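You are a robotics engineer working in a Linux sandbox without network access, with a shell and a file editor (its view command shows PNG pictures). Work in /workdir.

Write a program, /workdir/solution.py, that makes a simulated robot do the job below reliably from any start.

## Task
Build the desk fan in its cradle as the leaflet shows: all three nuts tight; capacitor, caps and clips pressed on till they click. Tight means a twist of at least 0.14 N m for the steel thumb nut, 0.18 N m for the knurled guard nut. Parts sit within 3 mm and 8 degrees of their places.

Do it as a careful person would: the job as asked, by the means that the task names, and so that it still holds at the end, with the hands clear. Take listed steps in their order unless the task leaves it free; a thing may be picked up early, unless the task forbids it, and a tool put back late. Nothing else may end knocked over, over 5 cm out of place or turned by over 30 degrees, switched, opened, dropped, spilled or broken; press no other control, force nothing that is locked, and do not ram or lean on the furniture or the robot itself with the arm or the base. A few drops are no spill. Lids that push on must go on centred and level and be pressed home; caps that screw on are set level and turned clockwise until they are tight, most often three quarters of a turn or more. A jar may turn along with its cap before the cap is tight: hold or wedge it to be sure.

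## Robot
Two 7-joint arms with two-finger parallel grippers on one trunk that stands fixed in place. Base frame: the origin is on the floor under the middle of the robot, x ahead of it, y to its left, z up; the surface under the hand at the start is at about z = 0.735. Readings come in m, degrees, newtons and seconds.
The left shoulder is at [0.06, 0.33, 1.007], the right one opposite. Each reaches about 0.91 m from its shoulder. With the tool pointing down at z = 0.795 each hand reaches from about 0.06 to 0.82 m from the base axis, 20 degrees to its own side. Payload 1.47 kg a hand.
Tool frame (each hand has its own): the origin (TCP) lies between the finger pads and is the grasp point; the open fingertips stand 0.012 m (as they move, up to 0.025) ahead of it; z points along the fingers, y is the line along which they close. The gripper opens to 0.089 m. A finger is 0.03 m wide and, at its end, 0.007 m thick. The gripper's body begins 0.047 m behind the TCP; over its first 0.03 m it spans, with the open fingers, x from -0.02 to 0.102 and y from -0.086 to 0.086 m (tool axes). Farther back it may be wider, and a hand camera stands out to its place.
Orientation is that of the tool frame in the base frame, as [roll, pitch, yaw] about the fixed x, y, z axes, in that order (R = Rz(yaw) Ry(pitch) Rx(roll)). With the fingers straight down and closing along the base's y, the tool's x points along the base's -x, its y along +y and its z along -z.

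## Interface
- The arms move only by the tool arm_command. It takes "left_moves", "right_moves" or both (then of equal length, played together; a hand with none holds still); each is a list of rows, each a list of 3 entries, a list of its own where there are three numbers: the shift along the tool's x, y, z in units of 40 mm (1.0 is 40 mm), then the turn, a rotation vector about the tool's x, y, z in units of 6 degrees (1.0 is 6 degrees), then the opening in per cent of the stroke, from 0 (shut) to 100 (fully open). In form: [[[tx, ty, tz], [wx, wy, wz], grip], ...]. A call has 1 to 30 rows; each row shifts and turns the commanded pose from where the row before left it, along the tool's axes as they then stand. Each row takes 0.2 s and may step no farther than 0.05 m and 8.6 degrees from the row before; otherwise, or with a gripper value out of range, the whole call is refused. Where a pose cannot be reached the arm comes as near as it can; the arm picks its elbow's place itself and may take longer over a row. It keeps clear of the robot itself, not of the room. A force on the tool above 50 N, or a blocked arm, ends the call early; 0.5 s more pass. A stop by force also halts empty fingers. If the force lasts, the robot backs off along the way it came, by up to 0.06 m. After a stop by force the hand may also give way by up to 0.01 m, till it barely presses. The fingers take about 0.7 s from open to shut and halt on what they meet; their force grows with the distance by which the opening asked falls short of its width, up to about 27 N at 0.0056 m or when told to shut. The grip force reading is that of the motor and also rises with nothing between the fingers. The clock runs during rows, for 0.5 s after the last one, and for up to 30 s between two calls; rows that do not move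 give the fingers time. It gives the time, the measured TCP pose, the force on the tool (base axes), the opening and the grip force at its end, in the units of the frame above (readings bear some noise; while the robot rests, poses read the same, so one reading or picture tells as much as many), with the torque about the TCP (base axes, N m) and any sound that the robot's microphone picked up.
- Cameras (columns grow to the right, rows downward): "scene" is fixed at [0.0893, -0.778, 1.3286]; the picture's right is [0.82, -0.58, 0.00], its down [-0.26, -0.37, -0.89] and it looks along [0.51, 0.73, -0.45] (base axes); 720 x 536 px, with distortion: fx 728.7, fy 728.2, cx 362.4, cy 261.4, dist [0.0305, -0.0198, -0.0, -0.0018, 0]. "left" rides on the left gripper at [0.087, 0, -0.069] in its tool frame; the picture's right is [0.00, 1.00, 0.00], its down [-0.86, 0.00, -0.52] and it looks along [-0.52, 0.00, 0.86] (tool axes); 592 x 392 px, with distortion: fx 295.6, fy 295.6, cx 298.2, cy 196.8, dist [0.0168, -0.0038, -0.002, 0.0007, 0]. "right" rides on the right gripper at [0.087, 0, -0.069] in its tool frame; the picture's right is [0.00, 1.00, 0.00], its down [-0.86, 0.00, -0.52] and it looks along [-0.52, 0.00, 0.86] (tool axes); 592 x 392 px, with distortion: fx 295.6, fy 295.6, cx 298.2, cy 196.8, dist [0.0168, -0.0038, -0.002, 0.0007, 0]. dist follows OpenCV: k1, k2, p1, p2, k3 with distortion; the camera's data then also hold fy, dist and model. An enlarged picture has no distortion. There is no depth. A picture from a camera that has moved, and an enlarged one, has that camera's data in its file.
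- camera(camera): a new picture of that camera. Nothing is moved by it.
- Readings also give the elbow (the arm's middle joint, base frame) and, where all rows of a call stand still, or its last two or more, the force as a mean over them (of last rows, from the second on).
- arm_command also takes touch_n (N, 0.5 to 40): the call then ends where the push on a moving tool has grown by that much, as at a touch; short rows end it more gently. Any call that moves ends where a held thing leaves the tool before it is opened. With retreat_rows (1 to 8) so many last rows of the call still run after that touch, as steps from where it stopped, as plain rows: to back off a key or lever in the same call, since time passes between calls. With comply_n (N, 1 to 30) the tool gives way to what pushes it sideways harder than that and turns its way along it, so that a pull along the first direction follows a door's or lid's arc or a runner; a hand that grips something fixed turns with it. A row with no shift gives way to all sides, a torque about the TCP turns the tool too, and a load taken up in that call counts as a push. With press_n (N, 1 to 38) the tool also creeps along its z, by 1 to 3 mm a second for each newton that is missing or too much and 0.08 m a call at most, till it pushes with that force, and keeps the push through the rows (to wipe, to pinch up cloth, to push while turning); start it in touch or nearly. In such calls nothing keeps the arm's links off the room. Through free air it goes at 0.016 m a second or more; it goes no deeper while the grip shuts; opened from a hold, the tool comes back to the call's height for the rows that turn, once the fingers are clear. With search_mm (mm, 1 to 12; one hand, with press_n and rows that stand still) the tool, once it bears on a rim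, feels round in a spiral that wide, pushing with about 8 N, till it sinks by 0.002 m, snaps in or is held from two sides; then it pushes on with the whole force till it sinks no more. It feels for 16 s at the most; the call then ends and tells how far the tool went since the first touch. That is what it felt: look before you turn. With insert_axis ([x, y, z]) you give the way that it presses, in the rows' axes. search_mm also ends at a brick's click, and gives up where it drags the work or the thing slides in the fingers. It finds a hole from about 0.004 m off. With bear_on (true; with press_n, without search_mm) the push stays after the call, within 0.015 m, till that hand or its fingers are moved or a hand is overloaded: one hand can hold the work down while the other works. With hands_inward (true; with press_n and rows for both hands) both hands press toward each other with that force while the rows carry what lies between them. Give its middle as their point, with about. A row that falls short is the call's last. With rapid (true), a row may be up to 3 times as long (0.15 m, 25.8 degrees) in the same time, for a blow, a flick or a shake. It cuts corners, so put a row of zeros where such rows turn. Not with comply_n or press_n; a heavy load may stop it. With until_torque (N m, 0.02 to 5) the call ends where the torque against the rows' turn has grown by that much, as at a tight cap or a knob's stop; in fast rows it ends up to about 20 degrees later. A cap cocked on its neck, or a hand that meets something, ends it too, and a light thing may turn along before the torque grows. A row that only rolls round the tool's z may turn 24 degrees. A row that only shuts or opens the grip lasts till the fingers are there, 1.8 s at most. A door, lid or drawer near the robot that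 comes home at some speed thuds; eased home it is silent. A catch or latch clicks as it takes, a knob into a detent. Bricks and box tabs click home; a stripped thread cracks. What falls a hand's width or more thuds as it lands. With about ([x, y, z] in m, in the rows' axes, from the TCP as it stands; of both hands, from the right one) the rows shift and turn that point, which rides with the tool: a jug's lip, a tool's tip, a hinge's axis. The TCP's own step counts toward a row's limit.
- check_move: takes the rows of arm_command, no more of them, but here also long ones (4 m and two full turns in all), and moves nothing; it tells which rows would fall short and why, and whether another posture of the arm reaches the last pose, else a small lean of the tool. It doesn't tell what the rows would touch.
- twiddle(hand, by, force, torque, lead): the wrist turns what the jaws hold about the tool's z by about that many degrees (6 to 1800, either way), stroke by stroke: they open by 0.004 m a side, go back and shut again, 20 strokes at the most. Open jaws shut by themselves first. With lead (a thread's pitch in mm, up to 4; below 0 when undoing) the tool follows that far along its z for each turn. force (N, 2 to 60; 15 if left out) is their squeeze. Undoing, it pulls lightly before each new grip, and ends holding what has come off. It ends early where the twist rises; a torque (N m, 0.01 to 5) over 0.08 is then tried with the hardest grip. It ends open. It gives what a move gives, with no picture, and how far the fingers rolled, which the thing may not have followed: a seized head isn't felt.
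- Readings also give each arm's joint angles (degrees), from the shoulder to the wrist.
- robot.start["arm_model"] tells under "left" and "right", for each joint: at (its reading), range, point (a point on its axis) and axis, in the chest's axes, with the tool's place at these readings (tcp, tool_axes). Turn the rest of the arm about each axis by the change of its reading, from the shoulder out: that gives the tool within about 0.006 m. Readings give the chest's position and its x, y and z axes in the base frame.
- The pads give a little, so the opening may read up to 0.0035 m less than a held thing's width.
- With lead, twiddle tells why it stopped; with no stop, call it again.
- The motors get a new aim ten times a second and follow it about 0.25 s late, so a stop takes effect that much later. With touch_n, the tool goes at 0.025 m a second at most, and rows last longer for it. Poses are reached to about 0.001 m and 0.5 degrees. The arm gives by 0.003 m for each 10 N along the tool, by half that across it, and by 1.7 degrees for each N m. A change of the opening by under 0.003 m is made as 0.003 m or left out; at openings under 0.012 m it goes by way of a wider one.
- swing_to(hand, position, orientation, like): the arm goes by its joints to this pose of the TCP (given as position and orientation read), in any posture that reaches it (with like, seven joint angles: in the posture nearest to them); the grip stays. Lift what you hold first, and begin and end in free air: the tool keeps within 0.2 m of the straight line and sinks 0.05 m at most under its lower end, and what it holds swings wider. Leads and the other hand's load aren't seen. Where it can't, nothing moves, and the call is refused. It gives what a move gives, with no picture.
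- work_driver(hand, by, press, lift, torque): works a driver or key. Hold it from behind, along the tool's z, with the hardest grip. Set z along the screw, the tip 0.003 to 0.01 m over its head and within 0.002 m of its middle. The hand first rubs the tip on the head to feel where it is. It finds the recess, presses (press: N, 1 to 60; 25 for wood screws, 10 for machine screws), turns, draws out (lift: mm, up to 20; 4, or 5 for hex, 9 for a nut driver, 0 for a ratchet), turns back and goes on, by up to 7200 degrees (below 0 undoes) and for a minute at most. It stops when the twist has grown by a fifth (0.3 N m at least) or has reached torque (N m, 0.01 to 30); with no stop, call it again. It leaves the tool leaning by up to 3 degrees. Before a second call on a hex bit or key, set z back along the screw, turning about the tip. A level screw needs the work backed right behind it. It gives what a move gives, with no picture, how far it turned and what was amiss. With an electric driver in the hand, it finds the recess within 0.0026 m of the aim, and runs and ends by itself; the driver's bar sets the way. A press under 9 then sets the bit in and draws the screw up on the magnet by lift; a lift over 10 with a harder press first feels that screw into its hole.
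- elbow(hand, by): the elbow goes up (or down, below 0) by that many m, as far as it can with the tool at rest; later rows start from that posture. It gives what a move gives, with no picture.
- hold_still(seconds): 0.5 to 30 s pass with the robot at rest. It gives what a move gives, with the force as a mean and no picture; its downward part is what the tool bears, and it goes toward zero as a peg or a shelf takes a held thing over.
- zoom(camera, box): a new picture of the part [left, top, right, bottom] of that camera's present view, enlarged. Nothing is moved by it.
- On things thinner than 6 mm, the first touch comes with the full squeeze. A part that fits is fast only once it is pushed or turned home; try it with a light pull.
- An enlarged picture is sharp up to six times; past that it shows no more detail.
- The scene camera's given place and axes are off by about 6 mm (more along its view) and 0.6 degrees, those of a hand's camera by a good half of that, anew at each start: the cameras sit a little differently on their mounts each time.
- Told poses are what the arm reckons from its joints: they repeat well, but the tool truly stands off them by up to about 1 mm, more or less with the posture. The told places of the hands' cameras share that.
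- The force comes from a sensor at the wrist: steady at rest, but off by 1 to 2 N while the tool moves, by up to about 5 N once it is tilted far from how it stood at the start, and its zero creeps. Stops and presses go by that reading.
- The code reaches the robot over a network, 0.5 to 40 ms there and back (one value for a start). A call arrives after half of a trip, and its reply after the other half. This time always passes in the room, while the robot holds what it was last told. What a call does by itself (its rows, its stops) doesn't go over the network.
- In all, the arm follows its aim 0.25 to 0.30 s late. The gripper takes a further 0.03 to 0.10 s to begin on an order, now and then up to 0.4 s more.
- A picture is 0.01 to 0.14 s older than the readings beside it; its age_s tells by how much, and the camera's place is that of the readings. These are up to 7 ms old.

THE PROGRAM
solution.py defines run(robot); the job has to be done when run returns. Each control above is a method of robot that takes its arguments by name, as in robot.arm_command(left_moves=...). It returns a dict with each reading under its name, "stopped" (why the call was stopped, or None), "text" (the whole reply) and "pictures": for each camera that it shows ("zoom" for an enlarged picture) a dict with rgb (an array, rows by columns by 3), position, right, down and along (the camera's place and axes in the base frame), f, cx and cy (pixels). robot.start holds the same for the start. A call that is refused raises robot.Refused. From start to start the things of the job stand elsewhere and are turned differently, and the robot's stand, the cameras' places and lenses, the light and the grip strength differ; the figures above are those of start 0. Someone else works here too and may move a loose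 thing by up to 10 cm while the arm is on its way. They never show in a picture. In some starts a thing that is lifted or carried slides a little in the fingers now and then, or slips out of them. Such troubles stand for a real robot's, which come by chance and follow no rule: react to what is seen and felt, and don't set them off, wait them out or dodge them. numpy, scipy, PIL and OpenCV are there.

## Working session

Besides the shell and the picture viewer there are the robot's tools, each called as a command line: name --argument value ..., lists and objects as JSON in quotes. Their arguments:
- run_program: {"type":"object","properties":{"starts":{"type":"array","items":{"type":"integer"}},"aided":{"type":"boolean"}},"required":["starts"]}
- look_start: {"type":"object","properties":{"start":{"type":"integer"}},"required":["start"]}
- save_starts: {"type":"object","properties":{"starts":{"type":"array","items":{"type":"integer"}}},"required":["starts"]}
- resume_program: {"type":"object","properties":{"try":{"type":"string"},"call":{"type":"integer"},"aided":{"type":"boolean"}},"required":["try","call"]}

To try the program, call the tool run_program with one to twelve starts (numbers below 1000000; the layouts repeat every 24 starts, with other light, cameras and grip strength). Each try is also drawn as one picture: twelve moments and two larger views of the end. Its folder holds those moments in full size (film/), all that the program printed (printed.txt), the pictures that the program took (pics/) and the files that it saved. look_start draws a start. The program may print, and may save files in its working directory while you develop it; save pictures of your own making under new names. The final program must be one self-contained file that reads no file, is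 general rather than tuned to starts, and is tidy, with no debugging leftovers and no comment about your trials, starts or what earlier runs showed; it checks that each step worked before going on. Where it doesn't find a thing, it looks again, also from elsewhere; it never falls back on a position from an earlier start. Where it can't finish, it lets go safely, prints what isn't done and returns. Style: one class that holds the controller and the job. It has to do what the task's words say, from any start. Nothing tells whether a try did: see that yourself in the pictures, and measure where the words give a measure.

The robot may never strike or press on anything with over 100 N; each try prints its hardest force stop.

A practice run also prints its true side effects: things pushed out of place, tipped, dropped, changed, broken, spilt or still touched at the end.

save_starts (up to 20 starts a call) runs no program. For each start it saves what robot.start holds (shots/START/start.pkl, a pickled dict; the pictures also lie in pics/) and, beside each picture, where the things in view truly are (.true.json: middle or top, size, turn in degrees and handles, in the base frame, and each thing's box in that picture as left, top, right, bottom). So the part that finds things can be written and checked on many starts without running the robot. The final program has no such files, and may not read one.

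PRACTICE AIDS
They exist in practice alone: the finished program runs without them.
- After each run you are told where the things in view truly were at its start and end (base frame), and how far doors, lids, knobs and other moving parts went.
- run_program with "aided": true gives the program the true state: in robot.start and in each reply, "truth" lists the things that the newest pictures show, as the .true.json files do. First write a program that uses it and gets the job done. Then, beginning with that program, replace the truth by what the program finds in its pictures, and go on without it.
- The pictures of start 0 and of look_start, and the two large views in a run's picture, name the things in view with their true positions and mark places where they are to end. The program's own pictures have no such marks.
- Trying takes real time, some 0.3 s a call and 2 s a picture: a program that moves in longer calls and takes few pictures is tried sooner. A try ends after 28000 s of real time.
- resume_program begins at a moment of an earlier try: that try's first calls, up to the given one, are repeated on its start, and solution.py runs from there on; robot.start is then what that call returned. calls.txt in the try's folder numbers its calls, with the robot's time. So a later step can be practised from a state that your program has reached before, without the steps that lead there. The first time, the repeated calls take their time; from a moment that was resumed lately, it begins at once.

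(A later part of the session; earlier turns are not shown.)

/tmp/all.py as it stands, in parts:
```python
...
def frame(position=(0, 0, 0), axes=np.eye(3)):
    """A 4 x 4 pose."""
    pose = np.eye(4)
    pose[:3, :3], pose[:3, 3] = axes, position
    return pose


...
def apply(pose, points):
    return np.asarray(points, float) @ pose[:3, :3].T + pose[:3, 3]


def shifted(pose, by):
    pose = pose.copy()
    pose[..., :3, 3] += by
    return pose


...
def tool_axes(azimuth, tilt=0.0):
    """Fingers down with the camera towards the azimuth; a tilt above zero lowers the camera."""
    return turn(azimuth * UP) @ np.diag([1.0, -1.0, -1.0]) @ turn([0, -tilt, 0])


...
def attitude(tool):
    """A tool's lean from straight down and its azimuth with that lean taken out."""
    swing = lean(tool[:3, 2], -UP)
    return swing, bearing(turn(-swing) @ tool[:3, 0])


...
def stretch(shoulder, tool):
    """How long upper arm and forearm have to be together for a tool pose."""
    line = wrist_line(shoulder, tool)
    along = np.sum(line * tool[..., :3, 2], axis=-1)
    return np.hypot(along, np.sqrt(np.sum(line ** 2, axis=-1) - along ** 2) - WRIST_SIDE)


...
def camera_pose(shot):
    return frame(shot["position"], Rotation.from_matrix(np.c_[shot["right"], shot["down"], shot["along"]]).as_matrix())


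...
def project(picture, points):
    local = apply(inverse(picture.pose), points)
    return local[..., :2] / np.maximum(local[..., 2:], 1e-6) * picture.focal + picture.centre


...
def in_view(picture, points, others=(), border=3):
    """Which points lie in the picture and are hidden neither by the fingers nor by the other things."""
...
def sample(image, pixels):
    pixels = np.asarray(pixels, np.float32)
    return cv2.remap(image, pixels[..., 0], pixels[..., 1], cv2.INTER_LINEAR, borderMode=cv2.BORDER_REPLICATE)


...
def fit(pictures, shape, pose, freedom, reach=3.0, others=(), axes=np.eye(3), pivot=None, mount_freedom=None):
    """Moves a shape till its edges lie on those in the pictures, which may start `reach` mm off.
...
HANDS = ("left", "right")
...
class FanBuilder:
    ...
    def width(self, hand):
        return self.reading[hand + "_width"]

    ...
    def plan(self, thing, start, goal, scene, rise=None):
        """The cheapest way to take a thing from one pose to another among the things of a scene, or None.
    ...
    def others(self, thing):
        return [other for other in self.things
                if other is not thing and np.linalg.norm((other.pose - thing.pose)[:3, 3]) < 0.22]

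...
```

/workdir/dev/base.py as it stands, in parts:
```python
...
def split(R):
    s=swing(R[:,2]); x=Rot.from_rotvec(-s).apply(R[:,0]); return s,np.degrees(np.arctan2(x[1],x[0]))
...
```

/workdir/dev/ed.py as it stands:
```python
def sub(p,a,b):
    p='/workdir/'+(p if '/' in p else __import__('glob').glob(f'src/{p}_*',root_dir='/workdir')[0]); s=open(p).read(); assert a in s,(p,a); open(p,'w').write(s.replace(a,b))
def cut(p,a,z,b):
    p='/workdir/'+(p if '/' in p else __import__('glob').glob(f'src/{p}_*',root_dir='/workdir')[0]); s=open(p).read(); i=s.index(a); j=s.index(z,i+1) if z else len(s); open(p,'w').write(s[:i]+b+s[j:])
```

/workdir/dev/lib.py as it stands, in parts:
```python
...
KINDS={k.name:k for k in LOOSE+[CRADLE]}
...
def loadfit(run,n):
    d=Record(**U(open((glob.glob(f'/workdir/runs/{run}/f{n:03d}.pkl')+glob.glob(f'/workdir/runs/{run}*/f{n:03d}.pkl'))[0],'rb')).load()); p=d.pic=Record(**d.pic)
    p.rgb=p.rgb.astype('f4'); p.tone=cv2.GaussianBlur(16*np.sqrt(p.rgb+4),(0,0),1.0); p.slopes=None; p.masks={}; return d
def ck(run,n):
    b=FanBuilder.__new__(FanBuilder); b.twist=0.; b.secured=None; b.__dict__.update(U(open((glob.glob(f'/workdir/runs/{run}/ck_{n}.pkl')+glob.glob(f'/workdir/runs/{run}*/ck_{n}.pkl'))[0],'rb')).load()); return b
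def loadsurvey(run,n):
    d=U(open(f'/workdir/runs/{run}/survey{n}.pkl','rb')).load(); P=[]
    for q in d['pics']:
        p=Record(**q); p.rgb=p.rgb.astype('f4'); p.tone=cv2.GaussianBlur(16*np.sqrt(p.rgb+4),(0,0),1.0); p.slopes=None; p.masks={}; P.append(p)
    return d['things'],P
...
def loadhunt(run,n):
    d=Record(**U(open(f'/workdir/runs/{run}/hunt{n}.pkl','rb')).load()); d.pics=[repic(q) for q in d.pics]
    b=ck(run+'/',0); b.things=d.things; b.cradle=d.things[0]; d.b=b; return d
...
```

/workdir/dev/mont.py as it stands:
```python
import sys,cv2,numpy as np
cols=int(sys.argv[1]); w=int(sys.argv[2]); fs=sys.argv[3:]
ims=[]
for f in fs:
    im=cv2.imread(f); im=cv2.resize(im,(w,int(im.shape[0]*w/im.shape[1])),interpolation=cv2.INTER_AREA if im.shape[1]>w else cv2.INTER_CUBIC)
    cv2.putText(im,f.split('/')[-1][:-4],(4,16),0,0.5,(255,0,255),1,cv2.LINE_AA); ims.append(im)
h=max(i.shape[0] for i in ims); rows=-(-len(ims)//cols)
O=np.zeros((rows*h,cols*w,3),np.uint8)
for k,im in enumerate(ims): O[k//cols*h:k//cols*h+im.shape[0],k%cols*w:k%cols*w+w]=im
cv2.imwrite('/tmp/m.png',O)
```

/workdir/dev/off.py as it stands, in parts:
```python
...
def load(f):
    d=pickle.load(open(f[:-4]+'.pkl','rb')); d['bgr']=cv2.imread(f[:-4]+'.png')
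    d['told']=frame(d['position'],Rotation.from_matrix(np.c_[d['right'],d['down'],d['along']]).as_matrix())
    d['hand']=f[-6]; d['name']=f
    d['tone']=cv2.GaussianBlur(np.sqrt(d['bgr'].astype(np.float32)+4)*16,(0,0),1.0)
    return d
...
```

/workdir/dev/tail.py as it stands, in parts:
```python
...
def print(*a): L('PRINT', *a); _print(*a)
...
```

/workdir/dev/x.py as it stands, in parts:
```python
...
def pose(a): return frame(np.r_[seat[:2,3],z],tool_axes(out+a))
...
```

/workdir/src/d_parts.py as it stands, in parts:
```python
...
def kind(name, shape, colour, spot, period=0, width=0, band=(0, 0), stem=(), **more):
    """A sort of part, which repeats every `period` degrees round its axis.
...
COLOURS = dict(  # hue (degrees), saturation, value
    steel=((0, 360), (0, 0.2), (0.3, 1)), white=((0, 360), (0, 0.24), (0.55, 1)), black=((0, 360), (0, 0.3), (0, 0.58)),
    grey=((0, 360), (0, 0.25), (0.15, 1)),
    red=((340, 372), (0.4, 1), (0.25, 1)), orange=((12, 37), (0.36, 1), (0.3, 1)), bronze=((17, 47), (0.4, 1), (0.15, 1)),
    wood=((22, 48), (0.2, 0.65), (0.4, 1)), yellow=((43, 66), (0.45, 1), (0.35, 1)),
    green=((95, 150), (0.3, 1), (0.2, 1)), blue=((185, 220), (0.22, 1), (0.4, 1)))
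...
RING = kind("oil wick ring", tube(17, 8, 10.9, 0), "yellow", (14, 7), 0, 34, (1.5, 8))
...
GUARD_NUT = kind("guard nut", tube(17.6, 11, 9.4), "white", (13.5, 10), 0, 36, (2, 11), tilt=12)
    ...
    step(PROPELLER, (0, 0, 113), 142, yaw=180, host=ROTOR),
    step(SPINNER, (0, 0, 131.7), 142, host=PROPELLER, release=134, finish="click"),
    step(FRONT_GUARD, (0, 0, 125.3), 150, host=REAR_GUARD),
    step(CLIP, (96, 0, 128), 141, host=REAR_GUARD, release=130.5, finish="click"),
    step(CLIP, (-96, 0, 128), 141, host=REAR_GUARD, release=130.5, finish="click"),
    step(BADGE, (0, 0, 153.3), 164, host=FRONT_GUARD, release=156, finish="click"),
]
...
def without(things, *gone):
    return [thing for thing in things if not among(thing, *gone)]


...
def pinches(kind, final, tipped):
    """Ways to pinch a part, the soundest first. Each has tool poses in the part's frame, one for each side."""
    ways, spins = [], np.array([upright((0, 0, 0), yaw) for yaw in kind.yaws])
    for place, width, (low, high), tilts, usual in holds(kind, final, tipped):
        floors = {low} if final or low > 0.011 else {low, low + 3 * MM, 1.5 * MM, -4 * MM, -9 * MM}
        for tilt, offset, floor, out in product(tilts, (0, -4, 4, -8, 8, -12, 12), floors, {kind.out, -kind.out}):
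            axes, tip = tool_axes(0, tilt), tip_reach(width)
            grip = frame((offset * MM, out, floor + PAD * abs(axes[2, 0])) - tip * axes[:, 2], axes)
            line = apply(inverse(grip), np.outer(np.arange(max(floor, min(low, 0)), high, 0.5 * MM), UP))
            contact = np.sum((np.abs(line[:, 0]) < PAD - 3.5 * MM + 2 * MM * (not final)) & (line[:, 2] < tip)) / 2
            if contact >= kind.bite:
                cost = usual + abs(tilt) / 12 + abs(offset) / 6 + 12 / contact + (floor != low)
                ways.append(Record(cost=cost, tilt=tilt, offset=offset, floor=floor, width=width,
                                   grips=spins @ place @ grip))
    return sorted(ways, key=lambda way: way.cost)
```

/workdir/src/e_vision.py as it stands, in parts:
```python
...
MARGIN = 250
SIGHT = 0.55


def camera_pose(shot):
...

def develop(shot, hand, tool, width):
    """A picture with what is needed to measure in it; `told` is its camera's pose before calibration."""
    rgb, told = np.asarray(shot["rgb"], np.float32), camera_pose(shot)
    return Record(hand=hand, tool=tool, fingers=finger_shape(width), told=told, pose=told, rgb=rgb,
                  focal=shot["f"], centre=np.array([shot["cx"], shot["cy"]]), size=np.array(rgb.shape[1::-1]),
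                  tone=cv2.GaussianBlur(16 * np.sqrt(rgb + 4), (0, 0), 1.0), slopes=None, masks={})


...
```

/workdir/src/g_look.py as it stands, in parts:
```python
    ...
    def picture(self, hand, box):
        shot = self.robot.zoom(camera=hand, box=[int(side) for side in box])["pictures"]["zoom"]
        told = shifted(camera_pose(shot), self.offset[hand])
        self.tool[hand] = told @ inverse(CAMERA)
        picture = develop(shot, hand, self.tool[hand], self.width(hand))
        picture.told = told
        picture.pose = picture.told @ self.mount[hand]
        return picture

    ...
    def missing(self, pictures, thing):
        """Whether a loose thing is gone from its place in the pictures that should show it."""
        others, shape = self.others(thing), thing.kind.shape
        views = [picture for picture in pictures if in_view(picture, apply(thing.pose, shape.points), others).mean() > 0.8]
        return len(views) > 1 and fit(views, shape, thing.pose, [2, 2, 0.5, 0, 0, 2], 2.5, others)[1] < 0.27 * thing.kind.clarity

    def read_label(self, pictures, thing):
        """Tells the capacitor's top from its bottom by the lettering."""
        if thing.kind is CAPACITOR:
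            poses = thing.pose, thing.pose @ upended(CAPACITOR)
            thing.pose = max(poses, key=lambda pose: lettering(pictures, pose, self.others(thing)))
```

```bash
cd /workdir; for r in 33 37; do grep -B7 -A0 "PRINT Setback" runs/025_start$r/log.txt | grep -v "arm_c . [0-9]*  t" | sed 's/stopped in//; s/  */ /g' | cut -c1-190;  grep -E "hunt|RETRIEVE" runs/025_start$r/log.txt | cut -c1-170; done; dev/ev 025_start30 | head -12;  W=150 dev/ev 025_start26 | grep -A4 "!"; grep -h "measure_twist" runs/025_start33/log.txt | cut -c1-150; grep -h "^END" runs/025*/log.txt
```

```text
 #503 arm_c l 6 {'until_torque': 0.11} t 968.50 [588.8 42.2 862. ] F [-0.7, 1.3, 0.3] T -0.32 az -74 j3 15 w 34.80 28.00 row 4 (left hand): the torque grew by the amount asked 
 #505 arm_c l 26 {'until_torque': 0.252} t 971.80 [589.1 41.9 862.5] F [1.7, 0.1, -0.7] T -0.26 az -26 j3 7 w 35.90 27.40 row 2 (left hand): the torque grew by the amount asked 
 fit119 fit_part guard nut sup 0.37 col 0.00 d [-0.1 -0.2 1.1] [ 1. -0.7 -0. ] at [-0.2 0.1 99.6] slant 1.19
PRINT Setback: the guard nut is not seen on its seat.
  hunt1 guard nut 5 10s 0.40 [ -1.   1. 106.] s0; 0.30 [-17. -54. 137.] s27; 0.23 [-52. -45. 142.] s31
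  hunt2 guard nut 5 3s 0.33 [ -1.   1. 106.] s1; 0.23 [ 13. -32. 107.] s68; 0.21 [ 34.  -7. 106.] s65
  hunt3 guard nut 5 5s 0.30 [ -0.   1. 107.] s5; 0.27 [-14. -86.  18.] s90; 0.21 [-19. -39. 126.] s60
  hunt4 guard nut 5 4s 0.30 [  0.   1. 105.] s0; 0.29 [-66. -52.  34.] s90; 0.17 [-48. -31.  36.] s102
  hunt5 guard nut 16 5s 0.52 [ -0.   1. 106.] s1; 0.28 [-211. -216.   18.] s90; 0.27 [-211. -260.   18.] s90
  hunt6 guard nut 3 2s 0.25 [-193. -221.   18.] s90; 0.23 [-235. -226.   17.] s90
  hunt7 guard nut 3 2s 0.30 [-199. -252.   22.] s88; 0.28 [-215. -235.   22.] s77; 0.22 [-206. -279.   17.] s90
  hunt8 guard nut 16 4s 0.52 [-240. -259.   17.] s86; 0.49 [-246. -284.   14.] s96; 0.38 [  0.  -0. 109.] s1
  hunt9 guard nut 3 2s 0.33 [-233. -237.   18.] s90; 0.22 [-233. -219.   35.] s83; 0.16 [-244. -264.   18.] s90
  hunt10 guard nut 0 0s 
  RETRIEVE guard nut (array([ -1.,   1., 106.]), 1, 0.33) TRUE {}
 insert 15s height 130.36
 #578 arm_c r 5 {'press_n': 10} t 1071.30 [591.7 44.4 893.1] F [-2.5, -0.4, 10.4] T -0.01 az 90 j3 8 w 14.40 26.20 
 #579 arm_c r 5 {'press_n': 15} t 1072.90 [591.9 44.5 892.6] F [-4.9, -2.1, 15.5] T -0.03 az 90 j3 8 w 14.40 25.90 
 #580 arm_c r 5 {'press_n': 20} t 1074.40 [591.5 45. 889.8] F [-6.1, -2.6, 18.4] T -0.06 az 90 j3 8 w 14.70 26.10 {'heard': 'snap'}
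 fit144 fit_part guard clip sup 0.41 col 1.00 d [ 0.7 -0.1 3.7] [-0.8 0.6 -0. ] at [ 95.9 -0.9 131.7] slant 0.98
PRINT Setback: the guard clip is not seen on its seat.
--
 insert 15s height 130.54
 #745 arm_c r 5 {'press_n': 10} t 1417.20 [ 591.4 -163. 893.4] F [-5.9, 0.0, 10.8] T 0.05 az 90 j3 -4 w 14.70 25.50 
 #746 arm_c r 5 {'press_n': 15} t 1418.80 [ 591.5 -162.9 893.2] F [-8.5, -0.7, 15.5] T 0.07 az 90 j3 -4 w 14.70 25.40 
 #747 arm_c r 5 {'press_n': 20} t 1420.30 [ 591.2 -162.6 889.9] F [-10.3, -1.1, 18.1] T 0.05 az 90 j3 -4 w 14.70 25.60 {'heard': 'snap'}
 fit152 fit_part guard clip sup 0.43 col 1.00 d [ 0.9 -0.1 4.1] [-0.5 0.8 -0. ] at [-96.1 -0.7 132.1] slant 0.92
PRINT Setback: the guard clip is not seen on its seat.
  hunt1 guard clip 5 10s 0.62 [ 95.  -1. 138.] s1; 0.23 [63. 59. 23.] s90; 0.16 [83.  5.  7.] s90
  hunt2 guard clip 5 5s 0.56 [ 95.  -1. 138.] s1; 0.10 [90.  8.  7.] s90; 0.08 [105.   1.   7.] s90
  RETRIEVE guard clip (array([ 95.,  -1., 138.]), 1, 0.56) TRUE {}
  hunt3 wooden stand 5 5s 0.55 [-82. -56. 150.] s74; 0.39 [ -49. -104.  123.] s53; 0.29 [-42. -69. 159.] s55
  hunt4 wooden stand 5 4s 0.22 [-48. -33.  24.] s0; 0.13 [-62. -38. 145.] s61; 0.13 [-46. -44.  60.] s149
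  hunt5 wooden stand 5 5s 0.19 [-39. -56.  98.] s114; 0.11 [ -33. -114.  139.] s124; 0.10 [-42. -81. 135.] s120
  hunt6 wooden stand 5 5s 0.17 [-51. -30.  24.] s0; 0.15 [-34. -55. 149.] s27; 0.08 [-51. -60.   8.] s0
  hunt7 wooden stand 16 7s 0.53 [-134. -165.   10.] s169; 0.36 [-216. -277.   17.] s90; 0.18 [390. 163.  23.] s121
  hunt8 wooden stand 5 5s 0.62 [-135. -165.    9.] s0
  RETRIEVE wooden stand (array([-135., -165.,    9.]), 0, 0.62) TRUE {}
  hunt9 badge cap 5 10s 0.43 [-52.   7. 151.] s117; 0.30 [-53. 123.   7.] s0; 0.24 [ 19.  43. 127.] s117
  hunt10 badge cap 5 6s 0.25 [-41.  16.  35.] s90; 0.25 [-45.  19. 143.] s118; 0.20 [-68.  20.  35.] s90
  hunt11 badge cap 5 8s 0.42 [-50. 124.   9.] s0
  RETRIEVE badge cap (array([-50., 124.,   9.]), 0, 0.42) TRUE {}
  hunt12 guard clip 5 14s 0.66 [-97.  -1. 138.] s1; 0.18 [20. 61. 25.] s108; 0.18 [-79.  -9.  11.] s84
  hunt13 guard clip 5 4s 0.54 [-97.  -1. 138.] s1
  RETRIEVE guard clip (array([-97.,  -1., 138.]), 1, 0.54) TRUE {}
STEP 0 bronze bush clock 186.40 real 346
 relay capacitor (([410., -107]), 90)
 take capacitor [713.2 112.8 743.6] (left, 12.7, 72, 0, -15.000000000000002
 relay capacitor (([410., -120]), 0)
 take capacitor [412.7 -120.5 743.4] (right, 7.8, -48, -4, 1.5
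 relay spinner cap (([510., -80]), 0)
 take spinner cap [716 56.2 742.9] (left, 3.1, 0, 0, 3.0
 relay guard clip (([570., -160]), 0)
 take guard clip [550.5 45.7 743.4] (right, 1.9, 0, 0, 4.0
! guard clip is not between the fingers.
 hunt1 guard clip 5 8s 0.68 [37 129 7] s0; 0.20 [47 69 23] s90; 0.15 [-64 60 23] s90
 hunt2 guard clip 5 4s 0.61 [36 129 9] s0
! capacitor has slipped out of the fingers.
 hunt1 capacitor 5 30s 0.61 [84 -48 9] s90; 0.28 [83 -14 8] s90; 0.22 [38 -0 29] s0
 hunt2 capacitor 5 11s 0.52 [84 -48 9] s90
 RETRIEVE capacitor (([84., -48., 9]), 90, 0.52) TRUE {}
 relay capacitor (([370., 160]), 0)
--
! thumb nut has slipped out of the fingers.
 hunt3 thumb nut 5 9s 0.49 [-231 160 4] s180; 0.25 [-48 0 83] s177; 0.15 [-63 67 26] s90
 hunt4 thumb nut 5 3s 0.46 [-231 160 5] s180
 RETRIEVE thumb nut (([-231., 160., 5]), 180, 0.46) TRUE {}
 relay thumb nut (([404., -80]), 90)
  fit138 measure_twist rear guard sup 0.43 col 0.00 d [ 0.4 -0.1  2.4] [ 0.  -0.  -0.8] at [-0.1 -0.4 98.4] slant 0.00
  fit139 measure_twist rear guard sup 0.44 col 0.00 d [ 0.4 -0.1  2.4] [ 0.  -0.   0.4] at [-0.1 -0.4 98.4] slant 0.00
  fit140 measure_twist rear guard sup 0.45 col 0.00 d [ 0.4 -0.1  2.4] [ 0. -0.  0.] at [-0.1 -0.4 98.4] slant 0.00
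  fit141 measure_twist rear guard sup 0.55 col 0.00 d [ 0.4 -0.1  2.4] [-0.  -0.   0.1] at [-0.1 -0.4 98.4] slant 0.00
  fit142 measure_twist rear guard sup 0.46 col 0.00 d [ 0.4 -0.1  2.4] [ 0.  -0.  -1.2] at [-0.1 -0.4 98.4] slant 0.00
  fit143 measure_twist rear guard sup 0.45 col 0.00 d [ 0.4 -0.1  2.4] [ 0.  -0.  -0.8] at [-0.1 -0.4 98.4] slant 0.00
  fit144 measure_twist rear guard sup 0.43 col 0.00 d [ 0.4 -0.1  2.4] [ 0.  -0.  -0.2] at [-0.1 -0.4 98.4] slant 0.00
END clock 1358.80 real 1817
END clock 802.50 real 962
END clock 1516.70 real 1938
END clock 1521.30 real 1990
```

View /workdir/runs/025_start37/film.png

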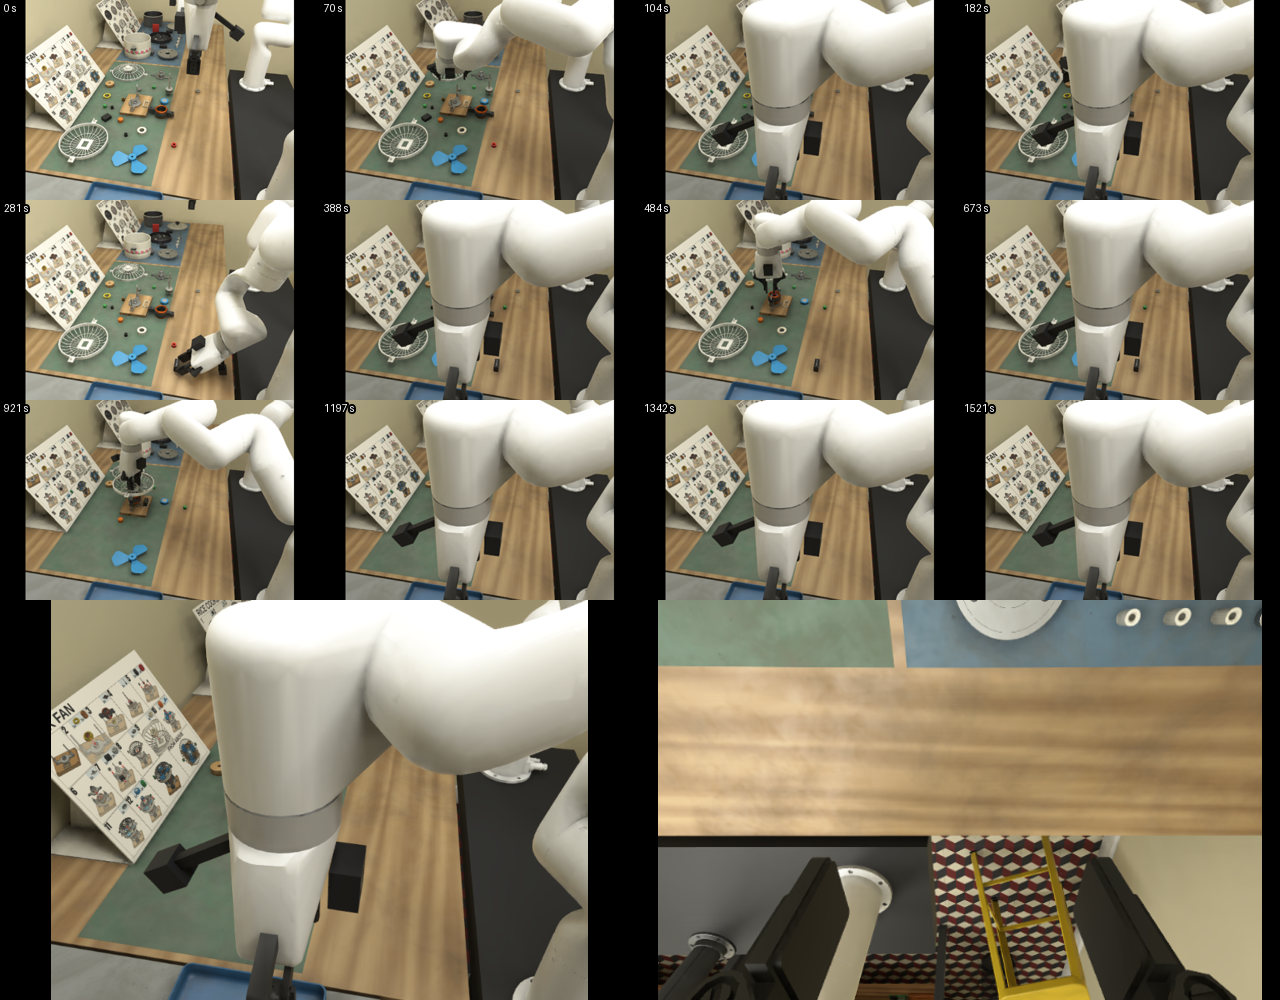

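```bash
cd /workdir; export OMP_NUM_THREADS=1; python3 - <<'E'
exec(open('dev/lib.py').read())
import re,collections
Z=collections.defaultdict(list)
for f in sorted(glob.glob('runs/02[1-5]*/log.txt')):
    run=f.split('/')[1]
    for m in re.finditer(r'fit(\d+) fit_part (.*?) sup ([\d.]+) col ([\d.]+) .* at \[(.*?)\] slant ([\d.]+)',open(f).read()):
        Z[m[2]].append((float(m[3]),float(m[4]),float(m[5].split()[2]),float(m[6])))
        if m[2]=='guard nut' and float(m[5].split()[2])<101:
            d=loadfit(run,int(m[1])); px=sample(d.pic.rgb,project(d.pic,apply(d.out,GUARD_NUT.spot))[None])[0]; c=np.median(px,0)
            print(run,m[3],m[4],c,cv2.cvtColor((c/256).astype('f4')[None,None],cv2.COLOR_RGB2HSV)[0,0])
for k,v in Z.items():
    v=np.array(v); print(k,len(v),'sup',np.percentile(v[:,0],[0,10,50]),'col',np.percentile(v[:,1],[0,10,50]),'z',np.percentile(v[:,2],[0,10,50,90,100]),'sl',v[:,3].max())
E
python3 dev/mont.py 3 600 runs/025_start33/f119.jpg runs/025_start37/f144.jpg $(for r in 26 33 37; do ls runs/025_start$r/f*.jpg | tail -1; done)
```

```text
021_start1 0.37 1.00 [164.49 164.11 140.93] [59.02  0.14  0.64]
021_start8 0.37 1.00 [193.04 188.89 164.21] [51.37  0.15  0.75]
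023_start27 0.32 0.81 [179.77 170.56 147.23] [43.01  0.18  0.7 ]
023_start34 0.19 0.76 [180.8  170.74 147.39] [41.93  0.18  0.71]
025_start26 0.39 0.95 [187.72 184.7  158.73] [53.74  0.15  0.73]
025_start33 0.37 0.00 [173.91 158.22 125.4 ] [40.59  0.28  0.68]
025_start37 0.35 1.00 [190.9  189.37 161.94] [56.83  0.15  0.75]
bronze bush 14 sup [0.51 0.54 0.6 ] col [1. 1. 1.] z [19.9  20.67 21.95 22.5  22.9 ] sl 1.2
oil wick ring 15 sup [0.57 0.57 0.62] col [1. 1. 1.] z [19.7  20.78 21.4  21.9  22.3 ] sl 0.95
stator 15 sup [0.38 0.47 0.51] col [1. 1. 1.] z [33.   33.14 33.5  33.9  34.5 ] sl 0.8
rotor 12 sup [0.32 0.41 0.54] col [0.35 0.85 0.96] z [20.2  20.51 21.2  22.37 22.7 ] sl 0.99
thrust collar 9 sup [0.55 0.58 0.65] col [0.93 0.99 1.  ] z [58.2  58.76 60.1  61.86 62.1 ] sl 1.42
spacer sleeve 18 sup [0.45 0.46 0.5 ] col [0.85 0.98 1.  ] z [59.1  60.11 60.95 61.43 61.8 ] sl 0.86
end bell 9 sup [0.4  0.42 0.48] col [0.82 0.82 1.  ] z [72.5  72.66 73.3  73.6  73.6 ] sl 0.48
thumb nut 17 sup [0.43 0.43 0.46] col [0.   0.62 1.  ] z [76.5  76.7  78.2  78.74 78.9 ] sl 1.22
capacitor 8 sup [0.55 0.58 0.61] col [1. 1. 1.] z [14.1  14.59 15.05 15.32 15.6 ] sl 3.24
rear guard 8 sup [0.55 0.56 0.58] col [1. 1. 1.] z [97.8  98.01 98.3  98.9  98.9 ] sl 0.21
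guard nut 14 sup [0.19 0.3  0.37] col [0.   0.78 1.  ] z [ 97.5   98.99 100.45 103.9  104.8 ] sl 1.7
propeller 8 sup [0.46 0.46 0.48] col [0.18 0.43 0.94] z [113.4  113.68 114.4  114.6  114.6 ] sl 1.23
spinner cap 8 sup [0.44 0.46 0.52] col [1. 1. 1.] z [131.6  132.23 133.6  134.12 134.4 ] sl 0.84
front guard 8 sup [0.3  0.32 0.47] col [0.6  0.77 0.92] z [123.5  124.13 127.4  127.53 127.6 ] sl 2.81
guard clip 14 sup [0.03 0.12 0.37] col [0.2  0.44 1.  ] z [126.4  127.37 129.9  131.7  132.1 ] sl 1.36
badge cap 6 sup [0.47 0.47 0.51] col [0.17 0.55 1.  ] z [154.1  154.5  155.4  156.35 156.5 ] sl 1.44
```

View /tmp/m.png

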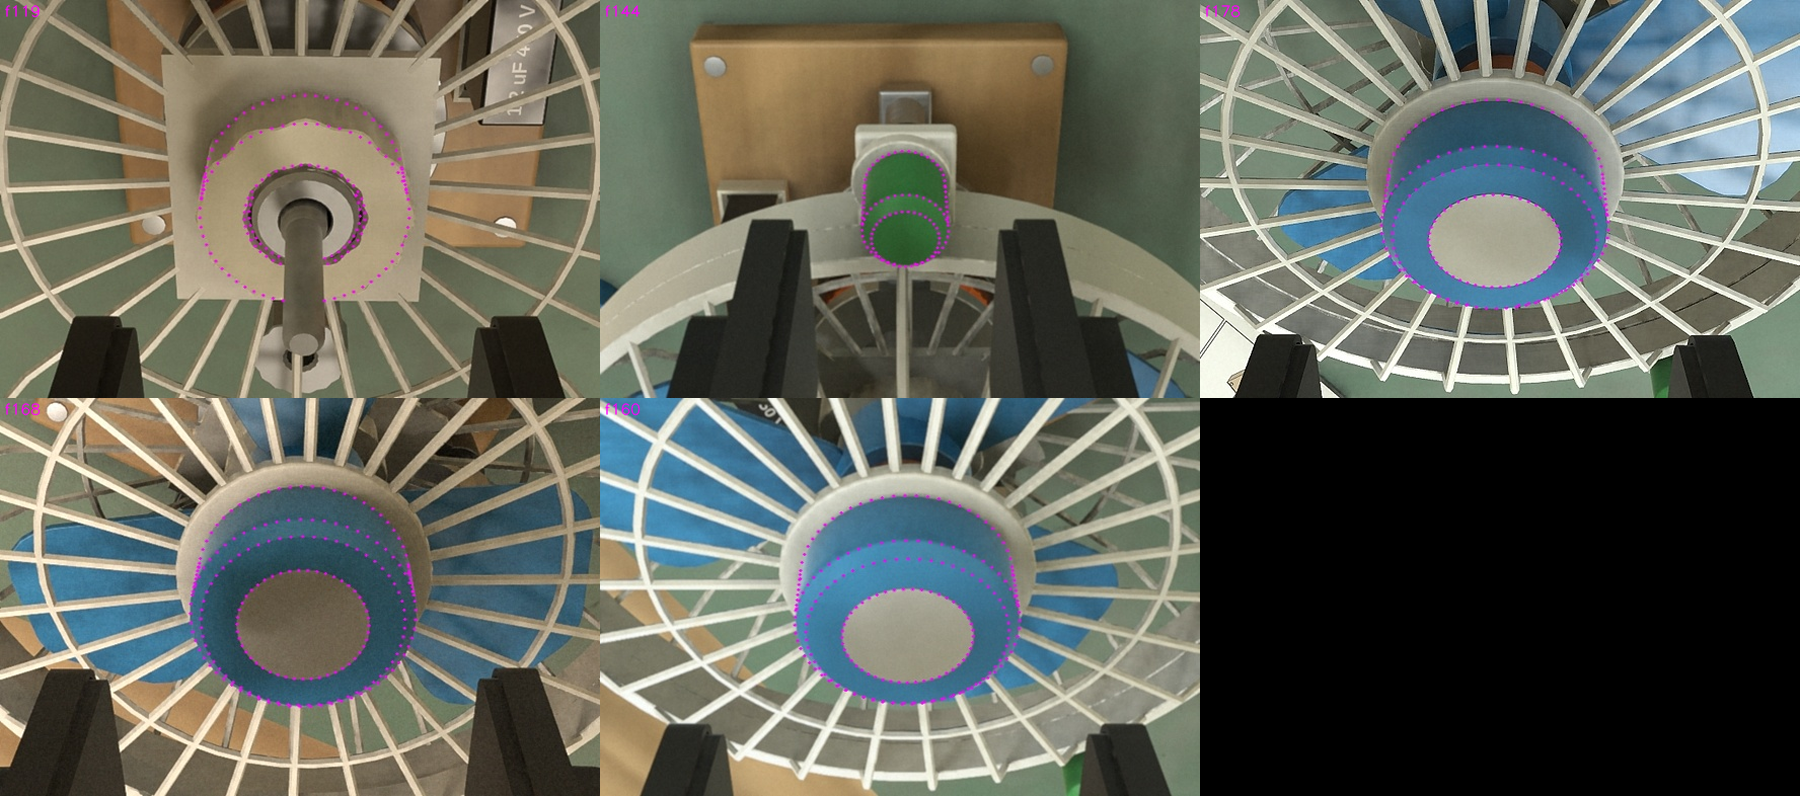

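```bash
cd /workdir; export OMP_NUM_THREADS=1; python3 - <<'E'
exec(open('dev/lib.py').read())
import re,collections,os
def ch(c): return np.array([c[0]/c[1],c[2]/c[1]])
rows=[]
for f in sorted(glob.glob('runs/02[1-5]*/log.txt')):
    run=f.split('/')[1]
    if not os.path.exists(f'runs/{run}/survey1.pkl') or not os.path.exists(f'runs/{run}/ck_0.pkl'): continue
    things,P=loadsurvey(run,1); cr=things[0].pose; b=ck(run+'/',0)
    for hand in HANDS:
        Q=[p for p in P if p.hand==hand]
        px=np.vstack([p.rgb[::3,::3].reshape(-1,3) for p in Q]); px=px[px.max(1)<250]; m=px.min(1); br=np.median(px[m>np.percentile(m,97)],0)
        im=np.asarray(b.lens[hand]['rgb'],'f4'); dark=im[200:].reshape(-1,3); dark=dark[dark.max(1)<70].mean(0)
        out={}
        for m in re.finditer(r'fit(\d+) (fit_part|take) (guard nut|thumb nut|end bell) sup (0.[3-9])',open(f).read()):
            d=loadfit(run,int(m[1]))
            if d.pic.hand!=hand: continue
            pts=apply(d.out,d.kind.spot); pts=pts[in_view(d.pic,pts,d.others)]
            if len(pts)<6: continue
            c=np.median(sample(d.pic.rgb,project(d.pic,pts)[None])[0],0); out.setdefault('G' if m[3]=='guard nut' else 'S',[]).append(ch(c))
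        print(run[4:],hand[0],'bright',ch(br),int(br[1]),'dark',ch(dark),*[f'{k} {np.median(v,0)} b[{np.min(v,0)[1]:.2f},{np.max(v,0)[1]:.2f}]' for k,v in sorted(out.items())])
E
```

```text
start1 l bright [0.98 0.95] 231 dark [1.01 0.84] G [1.01 0.86] b[0.85,0.86] S [0.98 0.98] b[0.94,1.00]
start1 r bright [1.   0.95] 236 dark [1.01 0.87] S [0.99 0.91] b[0.85,0.96]
start4 l bright [1.02 0.91] 236 dark [1.08 0.79] S [1.   0.94] b[0.91,1.00]
start4 r bright [1.   0.91] 243 dark [1.07 0.79] S [1.03 0.86] b[0.78,0.93]
start5 l bright [1.03 0.94] 230 dark [1.1  0.82]
start5 r bright [1.01 0.96] 240 dark [1.08 0.85]
start8 l bright [0.99 0.94] 207 dark [1.02 0.84] G [1.02 0.87] b[0.85,0.89] S [0.98 0.99] b[0.97,1.00]
start8 r bright [1.   0.95] 221 dark [1.04 0.86] S [1.   0.96] b[0.90,1.00]
start11 l bright [1.02 0.92] 215 dark [1.08 0.77] G [1.08 0.77] b[0.74,0.80]
start11 r bright [1.01 0.92] 221 dark [1.08 0.77]
start12 l bright [0.99 0.9 ] 193 dark [1.09 0.77]
start12 r bright [1.09 0.9 ] 217 dark [1.16 0.78] S [1.12 0.83] b[0.79,0.86]
start3 l bright [0.95 0.97] 211 dark [0.96 0.88]
start3 r bright [0.98 0.97] 237 dark [0.99 0.91]
start5 l bright [1.03 0.94] 230 dark [1.1  0.82]
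start5 r bright [1.01 0.95] 238 dark [1.08 0.85] S [1.04 0.92] b[0.91,0.93]
start27 l bright [1.03 0.93] 213 dark [1.07 0.84] G [1.06 0.86] b[0.85,0.88] S [1.01 0.98] b[0.92,1.00]
start27 r bright [1.02 0.94] 228 dark [1.07 0.85] S [1.03 0.9 ] b[0.84,0.92]
start34 l bright [1.02 0.94] 224 dark [1.05 0.87]
start34 r bright [1.03 0.96] 230 dark [1.08 0.85] G [1.07 0.85] b[0.75,0.87] S [1.03 0.95] b[0.85,1.00]
start35 l bright [1.05 0.92] 222 dark [1.12 0.82] G [1.12 0.79] b[0.76,0.82]
start35 r bright [1.   0.95] 233 dark [1.05 0.84] S [1.03 0.89] b[0.83,0.95]
start36 l bright [1.01 0.94] 216 dark [1.04 0.84]
start36 r bright [1.03 0.96] 236 dark [1.07 0.85] G [1.07 0.85] b[0.75,0.88] S [1.03 0.94] b[0.82,0.97]
start26 l bright [0.99 0.93] 223 dark [1.02 0.84] G [1.02 0.86] b[0.84,0.87]
start26 r bright [1.04 0.93] 229 dark [1.1  0.82] S [1.06 0.88] b[0.81,0.96]
start30 l bright [1.   0.96] 221 dark [1.04 0.87]
start30 r bright [0.99 0.97] 224 dark [1.03 0.89]
start33 l bright [1.07 0.87] 209 dark [1.15 0.74] G [1.11 0.78] b[0.76,0.79]
start33 r bright [1.08 0.87] 224 dark [1.15 0.77] S [1.1  0.84] b[0.74,0.87]
start37 l bright [0.97 0.94] 224 dark [1.02 0.83] G [1.01 0.86] b[0.85,0.87]
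start37 r bright [1.   0.95] 242 dark [1.05 0.82] S [1.01 0.9 ] b[0.79,0.99]
```

```bash
cd /workdir; export OMP_NUM_THREADS=1; python3 - <<'E'
exec(open('dev/lib.py').read())
b=ck('025_start30/',0); th=next(t for t in b.things if t.kind is RING); print(th.pose[:3,3])
for t in b.things:
    d=np.linalg.norm((t.pose-th.pose)[:2,3])
    if d<.13: print(t.kind.name,(t.pose[:2,3]*1000).round(),round(d*1000))
for bite in (4.4,4,3.5,3,2.5):
    RING.bite=bite
    for name,sc in (('all',b.things),('alone',[b.cradle,th])):
        p=b.plan(th,th.pose,th.pose,sc); print(bite,name,p and (p.hand,round(p.cost,1),p.way.tilt,p.way.offset,p.way.floor,round(attitude(th.pose@p.grip)[1])))
for t in (0,-6,-12,-18,-24,-30):
    print(t,[round(1000*stretch(b.shoulder['right'],frame(th.pose[:3,3]+(0,0,z),tool_axes(-20,t)))) for z in (.027,.082)])
E
```

```text
[ 0.78 -0.05  0.74]
wooden stand [806. -91.] 44
badge cap [ 747. -125.] 79
oil wick ring [782. -55.] 0
spinner cap [716.  56.] 129
thumb nut [725. -40.] 59
spacer sleeve [811.  61.] 119
4.4 all None
4.4 alone ('right', np.float64(7.0), -24, 12, np.float64(0.0015), 15)
4 all ('left', np.float64(8.9), -48, 8, np.float64(0.0015), -45)
4 alone ('right', np.float64(7.0), -24, 12, np.float64(0.0015), 15)
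3.5 all ('left', np.float64(8.9), -48, 8, np.float64(0.0015), -45)
3.5 alone ('right', np.float64(7.0), -24, 12, np.float64(0.0015), 15)
3 all ('left', np.float64(8.9), -48, 8, np.float64(0.0015), -45)
3 alone ('right', np.float64(7.0), -24, 12, np.float64(0.0015), 15)
2.5 all ('left', np.float64(8.9), -48, 8, np.float64(0.0015), -45)
2.5 alone ('right', np.float64(7.0), -24, 12, np.float64(0.0015), 15)
0 [697, 699]
-6 [678, 680]
-12 [660, 661]
-18 [643, 643]
-24 [628, 627]
-30 [615, 613]
```

```bash
cd /workdir; export OMP_NUM_THREADS=1; python3 - <<'E'
exec(open('dev/ed.py').read())
sub('d','''if contact >= kind.bite:
                cost = usual + abs(tilt) / 12 + abs(offset) / 6 + 12 / contact + (floor != low)''','''if contact >= kind.bite * (1 if final else 0.65):
                cost = usual + abs(tilt) / 12 + abs(offset) / 6 + 12 / contact + 6 * (contact < kind.bite) + (floor != low)''')
sub('d','(0, 0, 131.7)','(0, 0, 133)'); sub('d','(96, 0, 128)','(96, 0, 129.7)'); sub('d','(-96, 0, 128)','(-96, 0, 129.7)'); sub('d','(0, 0, 153.3)','(0, 0, 154.7)')
sub('e','''def develop(shot, hand, tool, width):
    """A picture with what is needed to measure in it; `told` is its camera's pose before calibration."""
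    rgb, told = np.asarray(shot["rgb"], np.float32), camera_pose(shot)
''','''def white_balance(shot):
    """The gains that give the black fingers, at the foot of a hand camera's picture, their tint in plain light."""
    pixels = np.asarray(shot["rgb"], np.float32)[200:].reshape(-1, 3)
    tint = pixels[pixels.max(1) < 70].sum(0) + 1
    return np.clip(FINGER_TINT * tint[1] / tint, 0.85, 1.18).astype(np.float32)


def develop(shot, hand, tool, width, gains):
    """A picture with what is needed to measure in it; `told` is its camera's pose before calibration."""
    rgb, told = np.minimum(np.asarray(shot["rgb"], np.float32) * gains, 255), camera_pose(shot)
''')
sub('e','SIGHT = 0.55\n','SIGHT = 0.55\nFINGER_TINT = np.array([1.04, 1.0, 0.86])\n')
sub('g','self.tool[hand], self.width(hand))','self.tool[hand], self.width(hand), white_balance(self.lens[hand]))')
cut('g','        return len(views) > 1 and fit(views','\n    def read_label','''        supports = [fit([view], shape, thing.pose, [2, 2, 0.5, 0, 0, 2], 2.5, others)[1] for view in views]
        return len(views) > 1 and max(supports) < 0.32 * thing.kind.clarity
''')
E
cat dev/sv.py; grep -n "missing" dev/tail.py
```

```text
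exec(open('/workdir/dev/lib.py').read())
# re-run the stock taking on saved surveys and compare with the true places
for run in sys.argv[1:]:
    s=int(run.split('start')[1]); things,P=loadsurvey(run,1); b=ck(run+'/',0); b.cradle=things[0]; b.things=[b.cradle]; t0=time.time(); out=[]; T=truth(s)
    for k in LOOSE:
        f=b.find(P,k); b.things+=f[:k.count]
        tr=[t for t in T if NAMES.get(t['name']) is k]
        errs=[min(np.linalg.norm(centre(x)[:2]-t['centre'][:2]) for t in tr)*1000 if tr else -1 for x in f[:k.count]]
        if len(f)<k.count or max(errs)>8 or f[k.count-1].score<.3 or (len(f)>k.count and f[k.count].score>.7*f[k.count-1].score): out.append(f'{k.name} {[round(float(x.score),2) for x in f[:3]]} e{np.round(errs)}')
    print(run,f'{time.time()-t0:.0f}s','; '.join(out),flush=True)
```

```bash
cd /workdir; export OMP_NUM_THREADS=1; sed -e "s/b.cradle=things\[0\];/b.cradle=things[0]; [(setattr(p,'rgb',np.minimum(p.rgb*white_balance(b.lens[p.hand]),255)),setattr(p,'tone',cv2.GaussianBlur(16*np.sqrt(p.rgb+4),(0,0),1.0))) for p in P]; b.things=[]; cr=b.cradle; b.cradle=None; f=b.find(P,CRADLE); b.cradle=cr; print('cradle',[round(float(x.score),2) for x in f],end=' ');/" dev/sv.py > /tmp/sv2.py
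python3 /tmp/sv2.py 025_start33 022_start12 022_start11 021_start4 023_start35 025_start30 > /tmp/a.txt &
python3 /tmp/sv2.py 022_start3 025_start26 025_start37 021_start8 023_start36; wait; cat /tmp/a.txt
python3 - <<'E'
exec(open('/workdir/dev/lib.py').read())
pres,gone=[],[]
for run,n in (('025_start37',1),('025_start37',12),('025_start26',1),('025_start26',3),('025_start33',1),('023_start34',11),('023_start35',9),('025_start30',1)):
    h=loadhunt(run,n); b=h.b
    for t in b.things:
        if t.seated: continue
        for sh,out in (((0,0,0),pres),((.03,.0,0),gone),((0,-.03,0),gone)):
            T=shifted(t.pose,sh); o=b.others(t)+([t] if out is gone else [])[:0]; shape=t.kind.shape
            V=[p for p in h.pics if in_view(p,apply(T,shape.points),o).mean()>.8]
            if len(V)>1: out.append((round(max(fit([v],shape,T,[2,2,.5,0,0,2],2.5,o)[1] for v in V)/t.kind.clarity,2),t.kind.name))
print(sorted((float(a),b) for a,b in pres)[:8]); print(len(gone),sorted((float(a),b) for a,b in gone)[-14:])
E
```

```text
cradle [0.54, 0.23] 022_start3 51s propeller [0.53] e[9.]
cradle [0.57, 0.24, 0.2] 025_start26 54s propeller [0.66] e[11.]
cradle [0.54, 0.25, 0.22] 025_start37 62s propeller [0.6] e[10.]; capacitor [0.43, 0.34, 0.28] e[2.]
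cradle [0.57, 0.24, 0.24] 021_start8 50s propeller [0.66] e[9.]
cradle [0.51] 023_start36 30s propeller [0.61] e[11.]; bronze bush [0.27] e[2.]
cradle [0.58, 0.26, 0.25] 025_start33 56s propeller [0.64] e[10.]
cradle [0.54] 022_start12 47s propeller [0.62] e[10.]; stator [0.06] e[1.]; bronze bush [0.28] e[2.]
cradle [0.59, 0.24, 0.24] 022_start11 58s propeller [0.68] e[11.]; capacitor [0.47, 0.43, 0.29] e[2.]; spacer sleeve [0.56] e[1.]
cradle [0.54, 0.25] 021_start4 53s propeller [0.6] e[11.]; spinner cap [0.29] e[1.]
cradle [0.58, 0.25] 023_start35 43s propeller [0.68] e[10.]; rotor [0.33, 0.3] e[1.]
cradle [0.57, 0.22] 025_start30 33s propeller [0.63] e[11.]
[(0.47, 'front guard'), (0.49, 'thumb nut'), (0.5, 'badge cap'), (0.5, 'thumb nut'), (0.51, 'badge cap'), (0.51, 'badge cap'), (0.51, 'spinner cap'), (0.52, 'spinner cap')]
76 [(0.21, 'capacitor'), (0.21, 'guard clip'), (0.21, 'rotor'), (0.21, 'wooden stand'), (0.22, 'badge cap'), (0.23, 'rotor'), (0.24, 'spinner cap'), (0.25, 'guard clip'), (0.26, 'guard clip'), (0.28, 'spinner cap'), (0.3, 'spinner cap'), (0.31, 'guard clip'), (0.32, 'capacitor'), (0.34, 'spacer sleeve')]
```

```bash
cd /workdir; export OMP_NUM_THREADS=1; cat > /tmp/col.py <<'E'
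exec(open('/workdir/dev/lib.py').read())
import collections,os
D=collections.defaultdict(list)
for f in sorted(glob.glob('runs/02[1-5]*/survey1.pkl')):
    run=f.split('/')[1]
    if not os.path.exists(f'runs/{run}/ck_0.pkl'): continue
    things,P=loadsurvey(run,1); b=ck(run+'/',0); things=b.things
    for p in P:
        g=white_balance(b.lens[p.hand]); im=cv2.GaussianBlur(p.rgb,(0,0),.7)
        for t in things:
            pts=apply(t.pose,t.kind.trace); s=in_view(p,pts,without(things,t))
            if s.mean()<.8: continue
            px=sample(im,project(p,pts[s])[None])[0]
            D[t.kind.name].append((run,px,g))
pickle.dump(dict(D),open('/tmp/col.pkl','wb'))
E
python3 /tmp/col.py; cat > /tmp/col2.py <<'E'
exec(open('/workdir/dev/lib.py').read())
D=pickle.load(open('/tmp/col.pkl','rb'))
def hsv(px): return cv2.cvtColor((np.minimum(px,255)/256).astype('f4')[None],cv2.COLOR_RGB2HSV)[0]
def share(px,k):
    hue,saturation,value=hsv(px).T; (hue0, hue1), (saturation0, saturation1), (value0, value1) = COLOURS[k.colour]
    mask = (((hue - hue0) % 360 <= hue1 - hue0) & (value >= value0) & (value <= value1) & (saturation >= saturation0) & (saturation * np.minimum(2 * value, 1) <= saturation1))
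    return (mask&~((hue > 75) & (hue < 175) & (saturation > 0.16) & (value > 0.22) & (k.colour != "green"))).mean()
for n,v in D.items():
    k=KINDS[n]; H=np.array([np.median(np.c_[(hsv(px*g)[:,0]+30)%360-30,hsv(px*g)[:,1:]],0) for _,px,g in v]); q=lambda a:'-'.join(f'{x:.2f}' if x<1.01 and x>0 else f'{x:.0f}' for x in np.percentile(a,[0,5,95,100]))
    print(f'{n[:10]:10} {k.colour[:6]:6} h',q(H[:,0]),' s',q(H[:,1]),' v',q(H[:,2]),' raw',np.percentile([share(px,k) for _,px,g in v],[2,10,50]),'wb',np.percentile([share(px*g,k) for _,px,g in v],[2,10,50]))
E
python3 /tmp/col2.py
```

```text
propeller  blue   h 196-199-211-212  s 0.27-0.31-0.61-0.64  v 0.62-0.73-1.00-1.00  raw [0.76 1.   1.  ] wb [0.76 1.   1.  ]
guard nut  white  h 36-44-198-300  s 0.00-0.00-0.10-0.13  v 0.81-0.85-1.00-1.00  raw [1. 1. 1.] wb [1. 1. 1.]
bronze bus bronze h 30-32-50-63  s 0.19-0.31-0.72-0.75  v 0.25-0.33-0.88-0.91  raw [0.31 0.59 1.  ] wb [0.   0.44 1.  ]
stator     orange h 22-22-30-32  s 0.31-0.43-0.82-0.83  v 0.50-0.56-0.91-0.94  raw [0.88 1.   1.  ] wb [0.39 1.   1.  ]
thrust col red    h 2-2-4-6  s 0.59-0.59-0.69-0.73  v 0.32-0.53-0.90-0.93  raw [0.81 1.   1.  ] wb [0.91 1.   1.  ]
thumb nut  steel  h 0.21-48-223-315  s 0.00-0.01-0.12-0.14  v 0.48-0.56-1.00-1.00  raw [1. 1. 1.] wb [1. 1. 1.]
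spacer sle black  h 22-33-211-251  s 0.01-0.02-0.14-0.36  v 0.08-0.11-0.43-0.50  raw [1. 1. 1.] wb [1. 1. 1.]
rear guard white  h 27-37-300-300  s 0.00-0.00-0.06-0.08  v 0.85-0.87-1.00-1.00  raw [1. 1. 1.] wb [1. 1. 1.]
cradle     steel  h 43-51-221-300  s 0.00-0.01-0.09-0.12  v 0.57-0.64-1.00-1.00  raw [0.98 1.   1.  ] wb [1. 1. 1.]
oil wick r yellow h 49-50-55-62  s 0.56-0.60-0.69-0.69  v 0.70-0.74-0.98-1.00  raw [0.96 1.   1.  ] wb [0.95 1.   1.  ]
spinner ca orange h 21-22-29-30  s 0.33-0.37-0.75-0.78  v 0.68-0.77-0.99-1.00  raw [0.81 1.   1.  ] wb [0.28 1.   1.  ]
guard clip green  h 124-126-133-134  s 0.32-0.34-0.51-0.52  v 0.43-0.53-0.76-0.83  raw [1. 1. 1.] wb [1. 1. 1.]
wooden sta wood   h 33-33-36-36  s 0.33-0.33-0.42-0.45  v 0.63-0.71-0.90-0.94  raw [1. 1. 1.] wb [1. 1. 1.]
badge cap  blue   h 200-201-208-210  s 0.30-0.33-0.62-0.63  v 0.68-0.70-0.98-1.00  raw [0.86 0.92 1.  ] wb [0.88 0.95 1.  ]
rotor      grey   h 51-55-186-211  s 0.02-0.03-0.13-0.15  v 0.32-0.36-0.91-1.00  raw [0.91 0.97 1.  ] wb [1. 1. 1.]
capacitor  black  h 29-33-242-276  s 0.01-0.01-0.06-0.07  v 0.21-0.26-0.49-0.55  raw [1. 1. 1.] wb [1. 1. 1.]
end bell   steel  h 42-44-219-221  s 0.00-0.01-0.10-0.11  v 0.53-0.59-1.00-1.00  raw [0.92 0.92 1.  ] wb [0.92 0.92 1.  ]
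front guar white  h 47-48-149-190  s 0.01-0.01-0.09-0.10  v 0.68-0.73-0.95-0.99  raw [0.88 0.96 1.  ] wb [0.88 0.92 1.  ]
```

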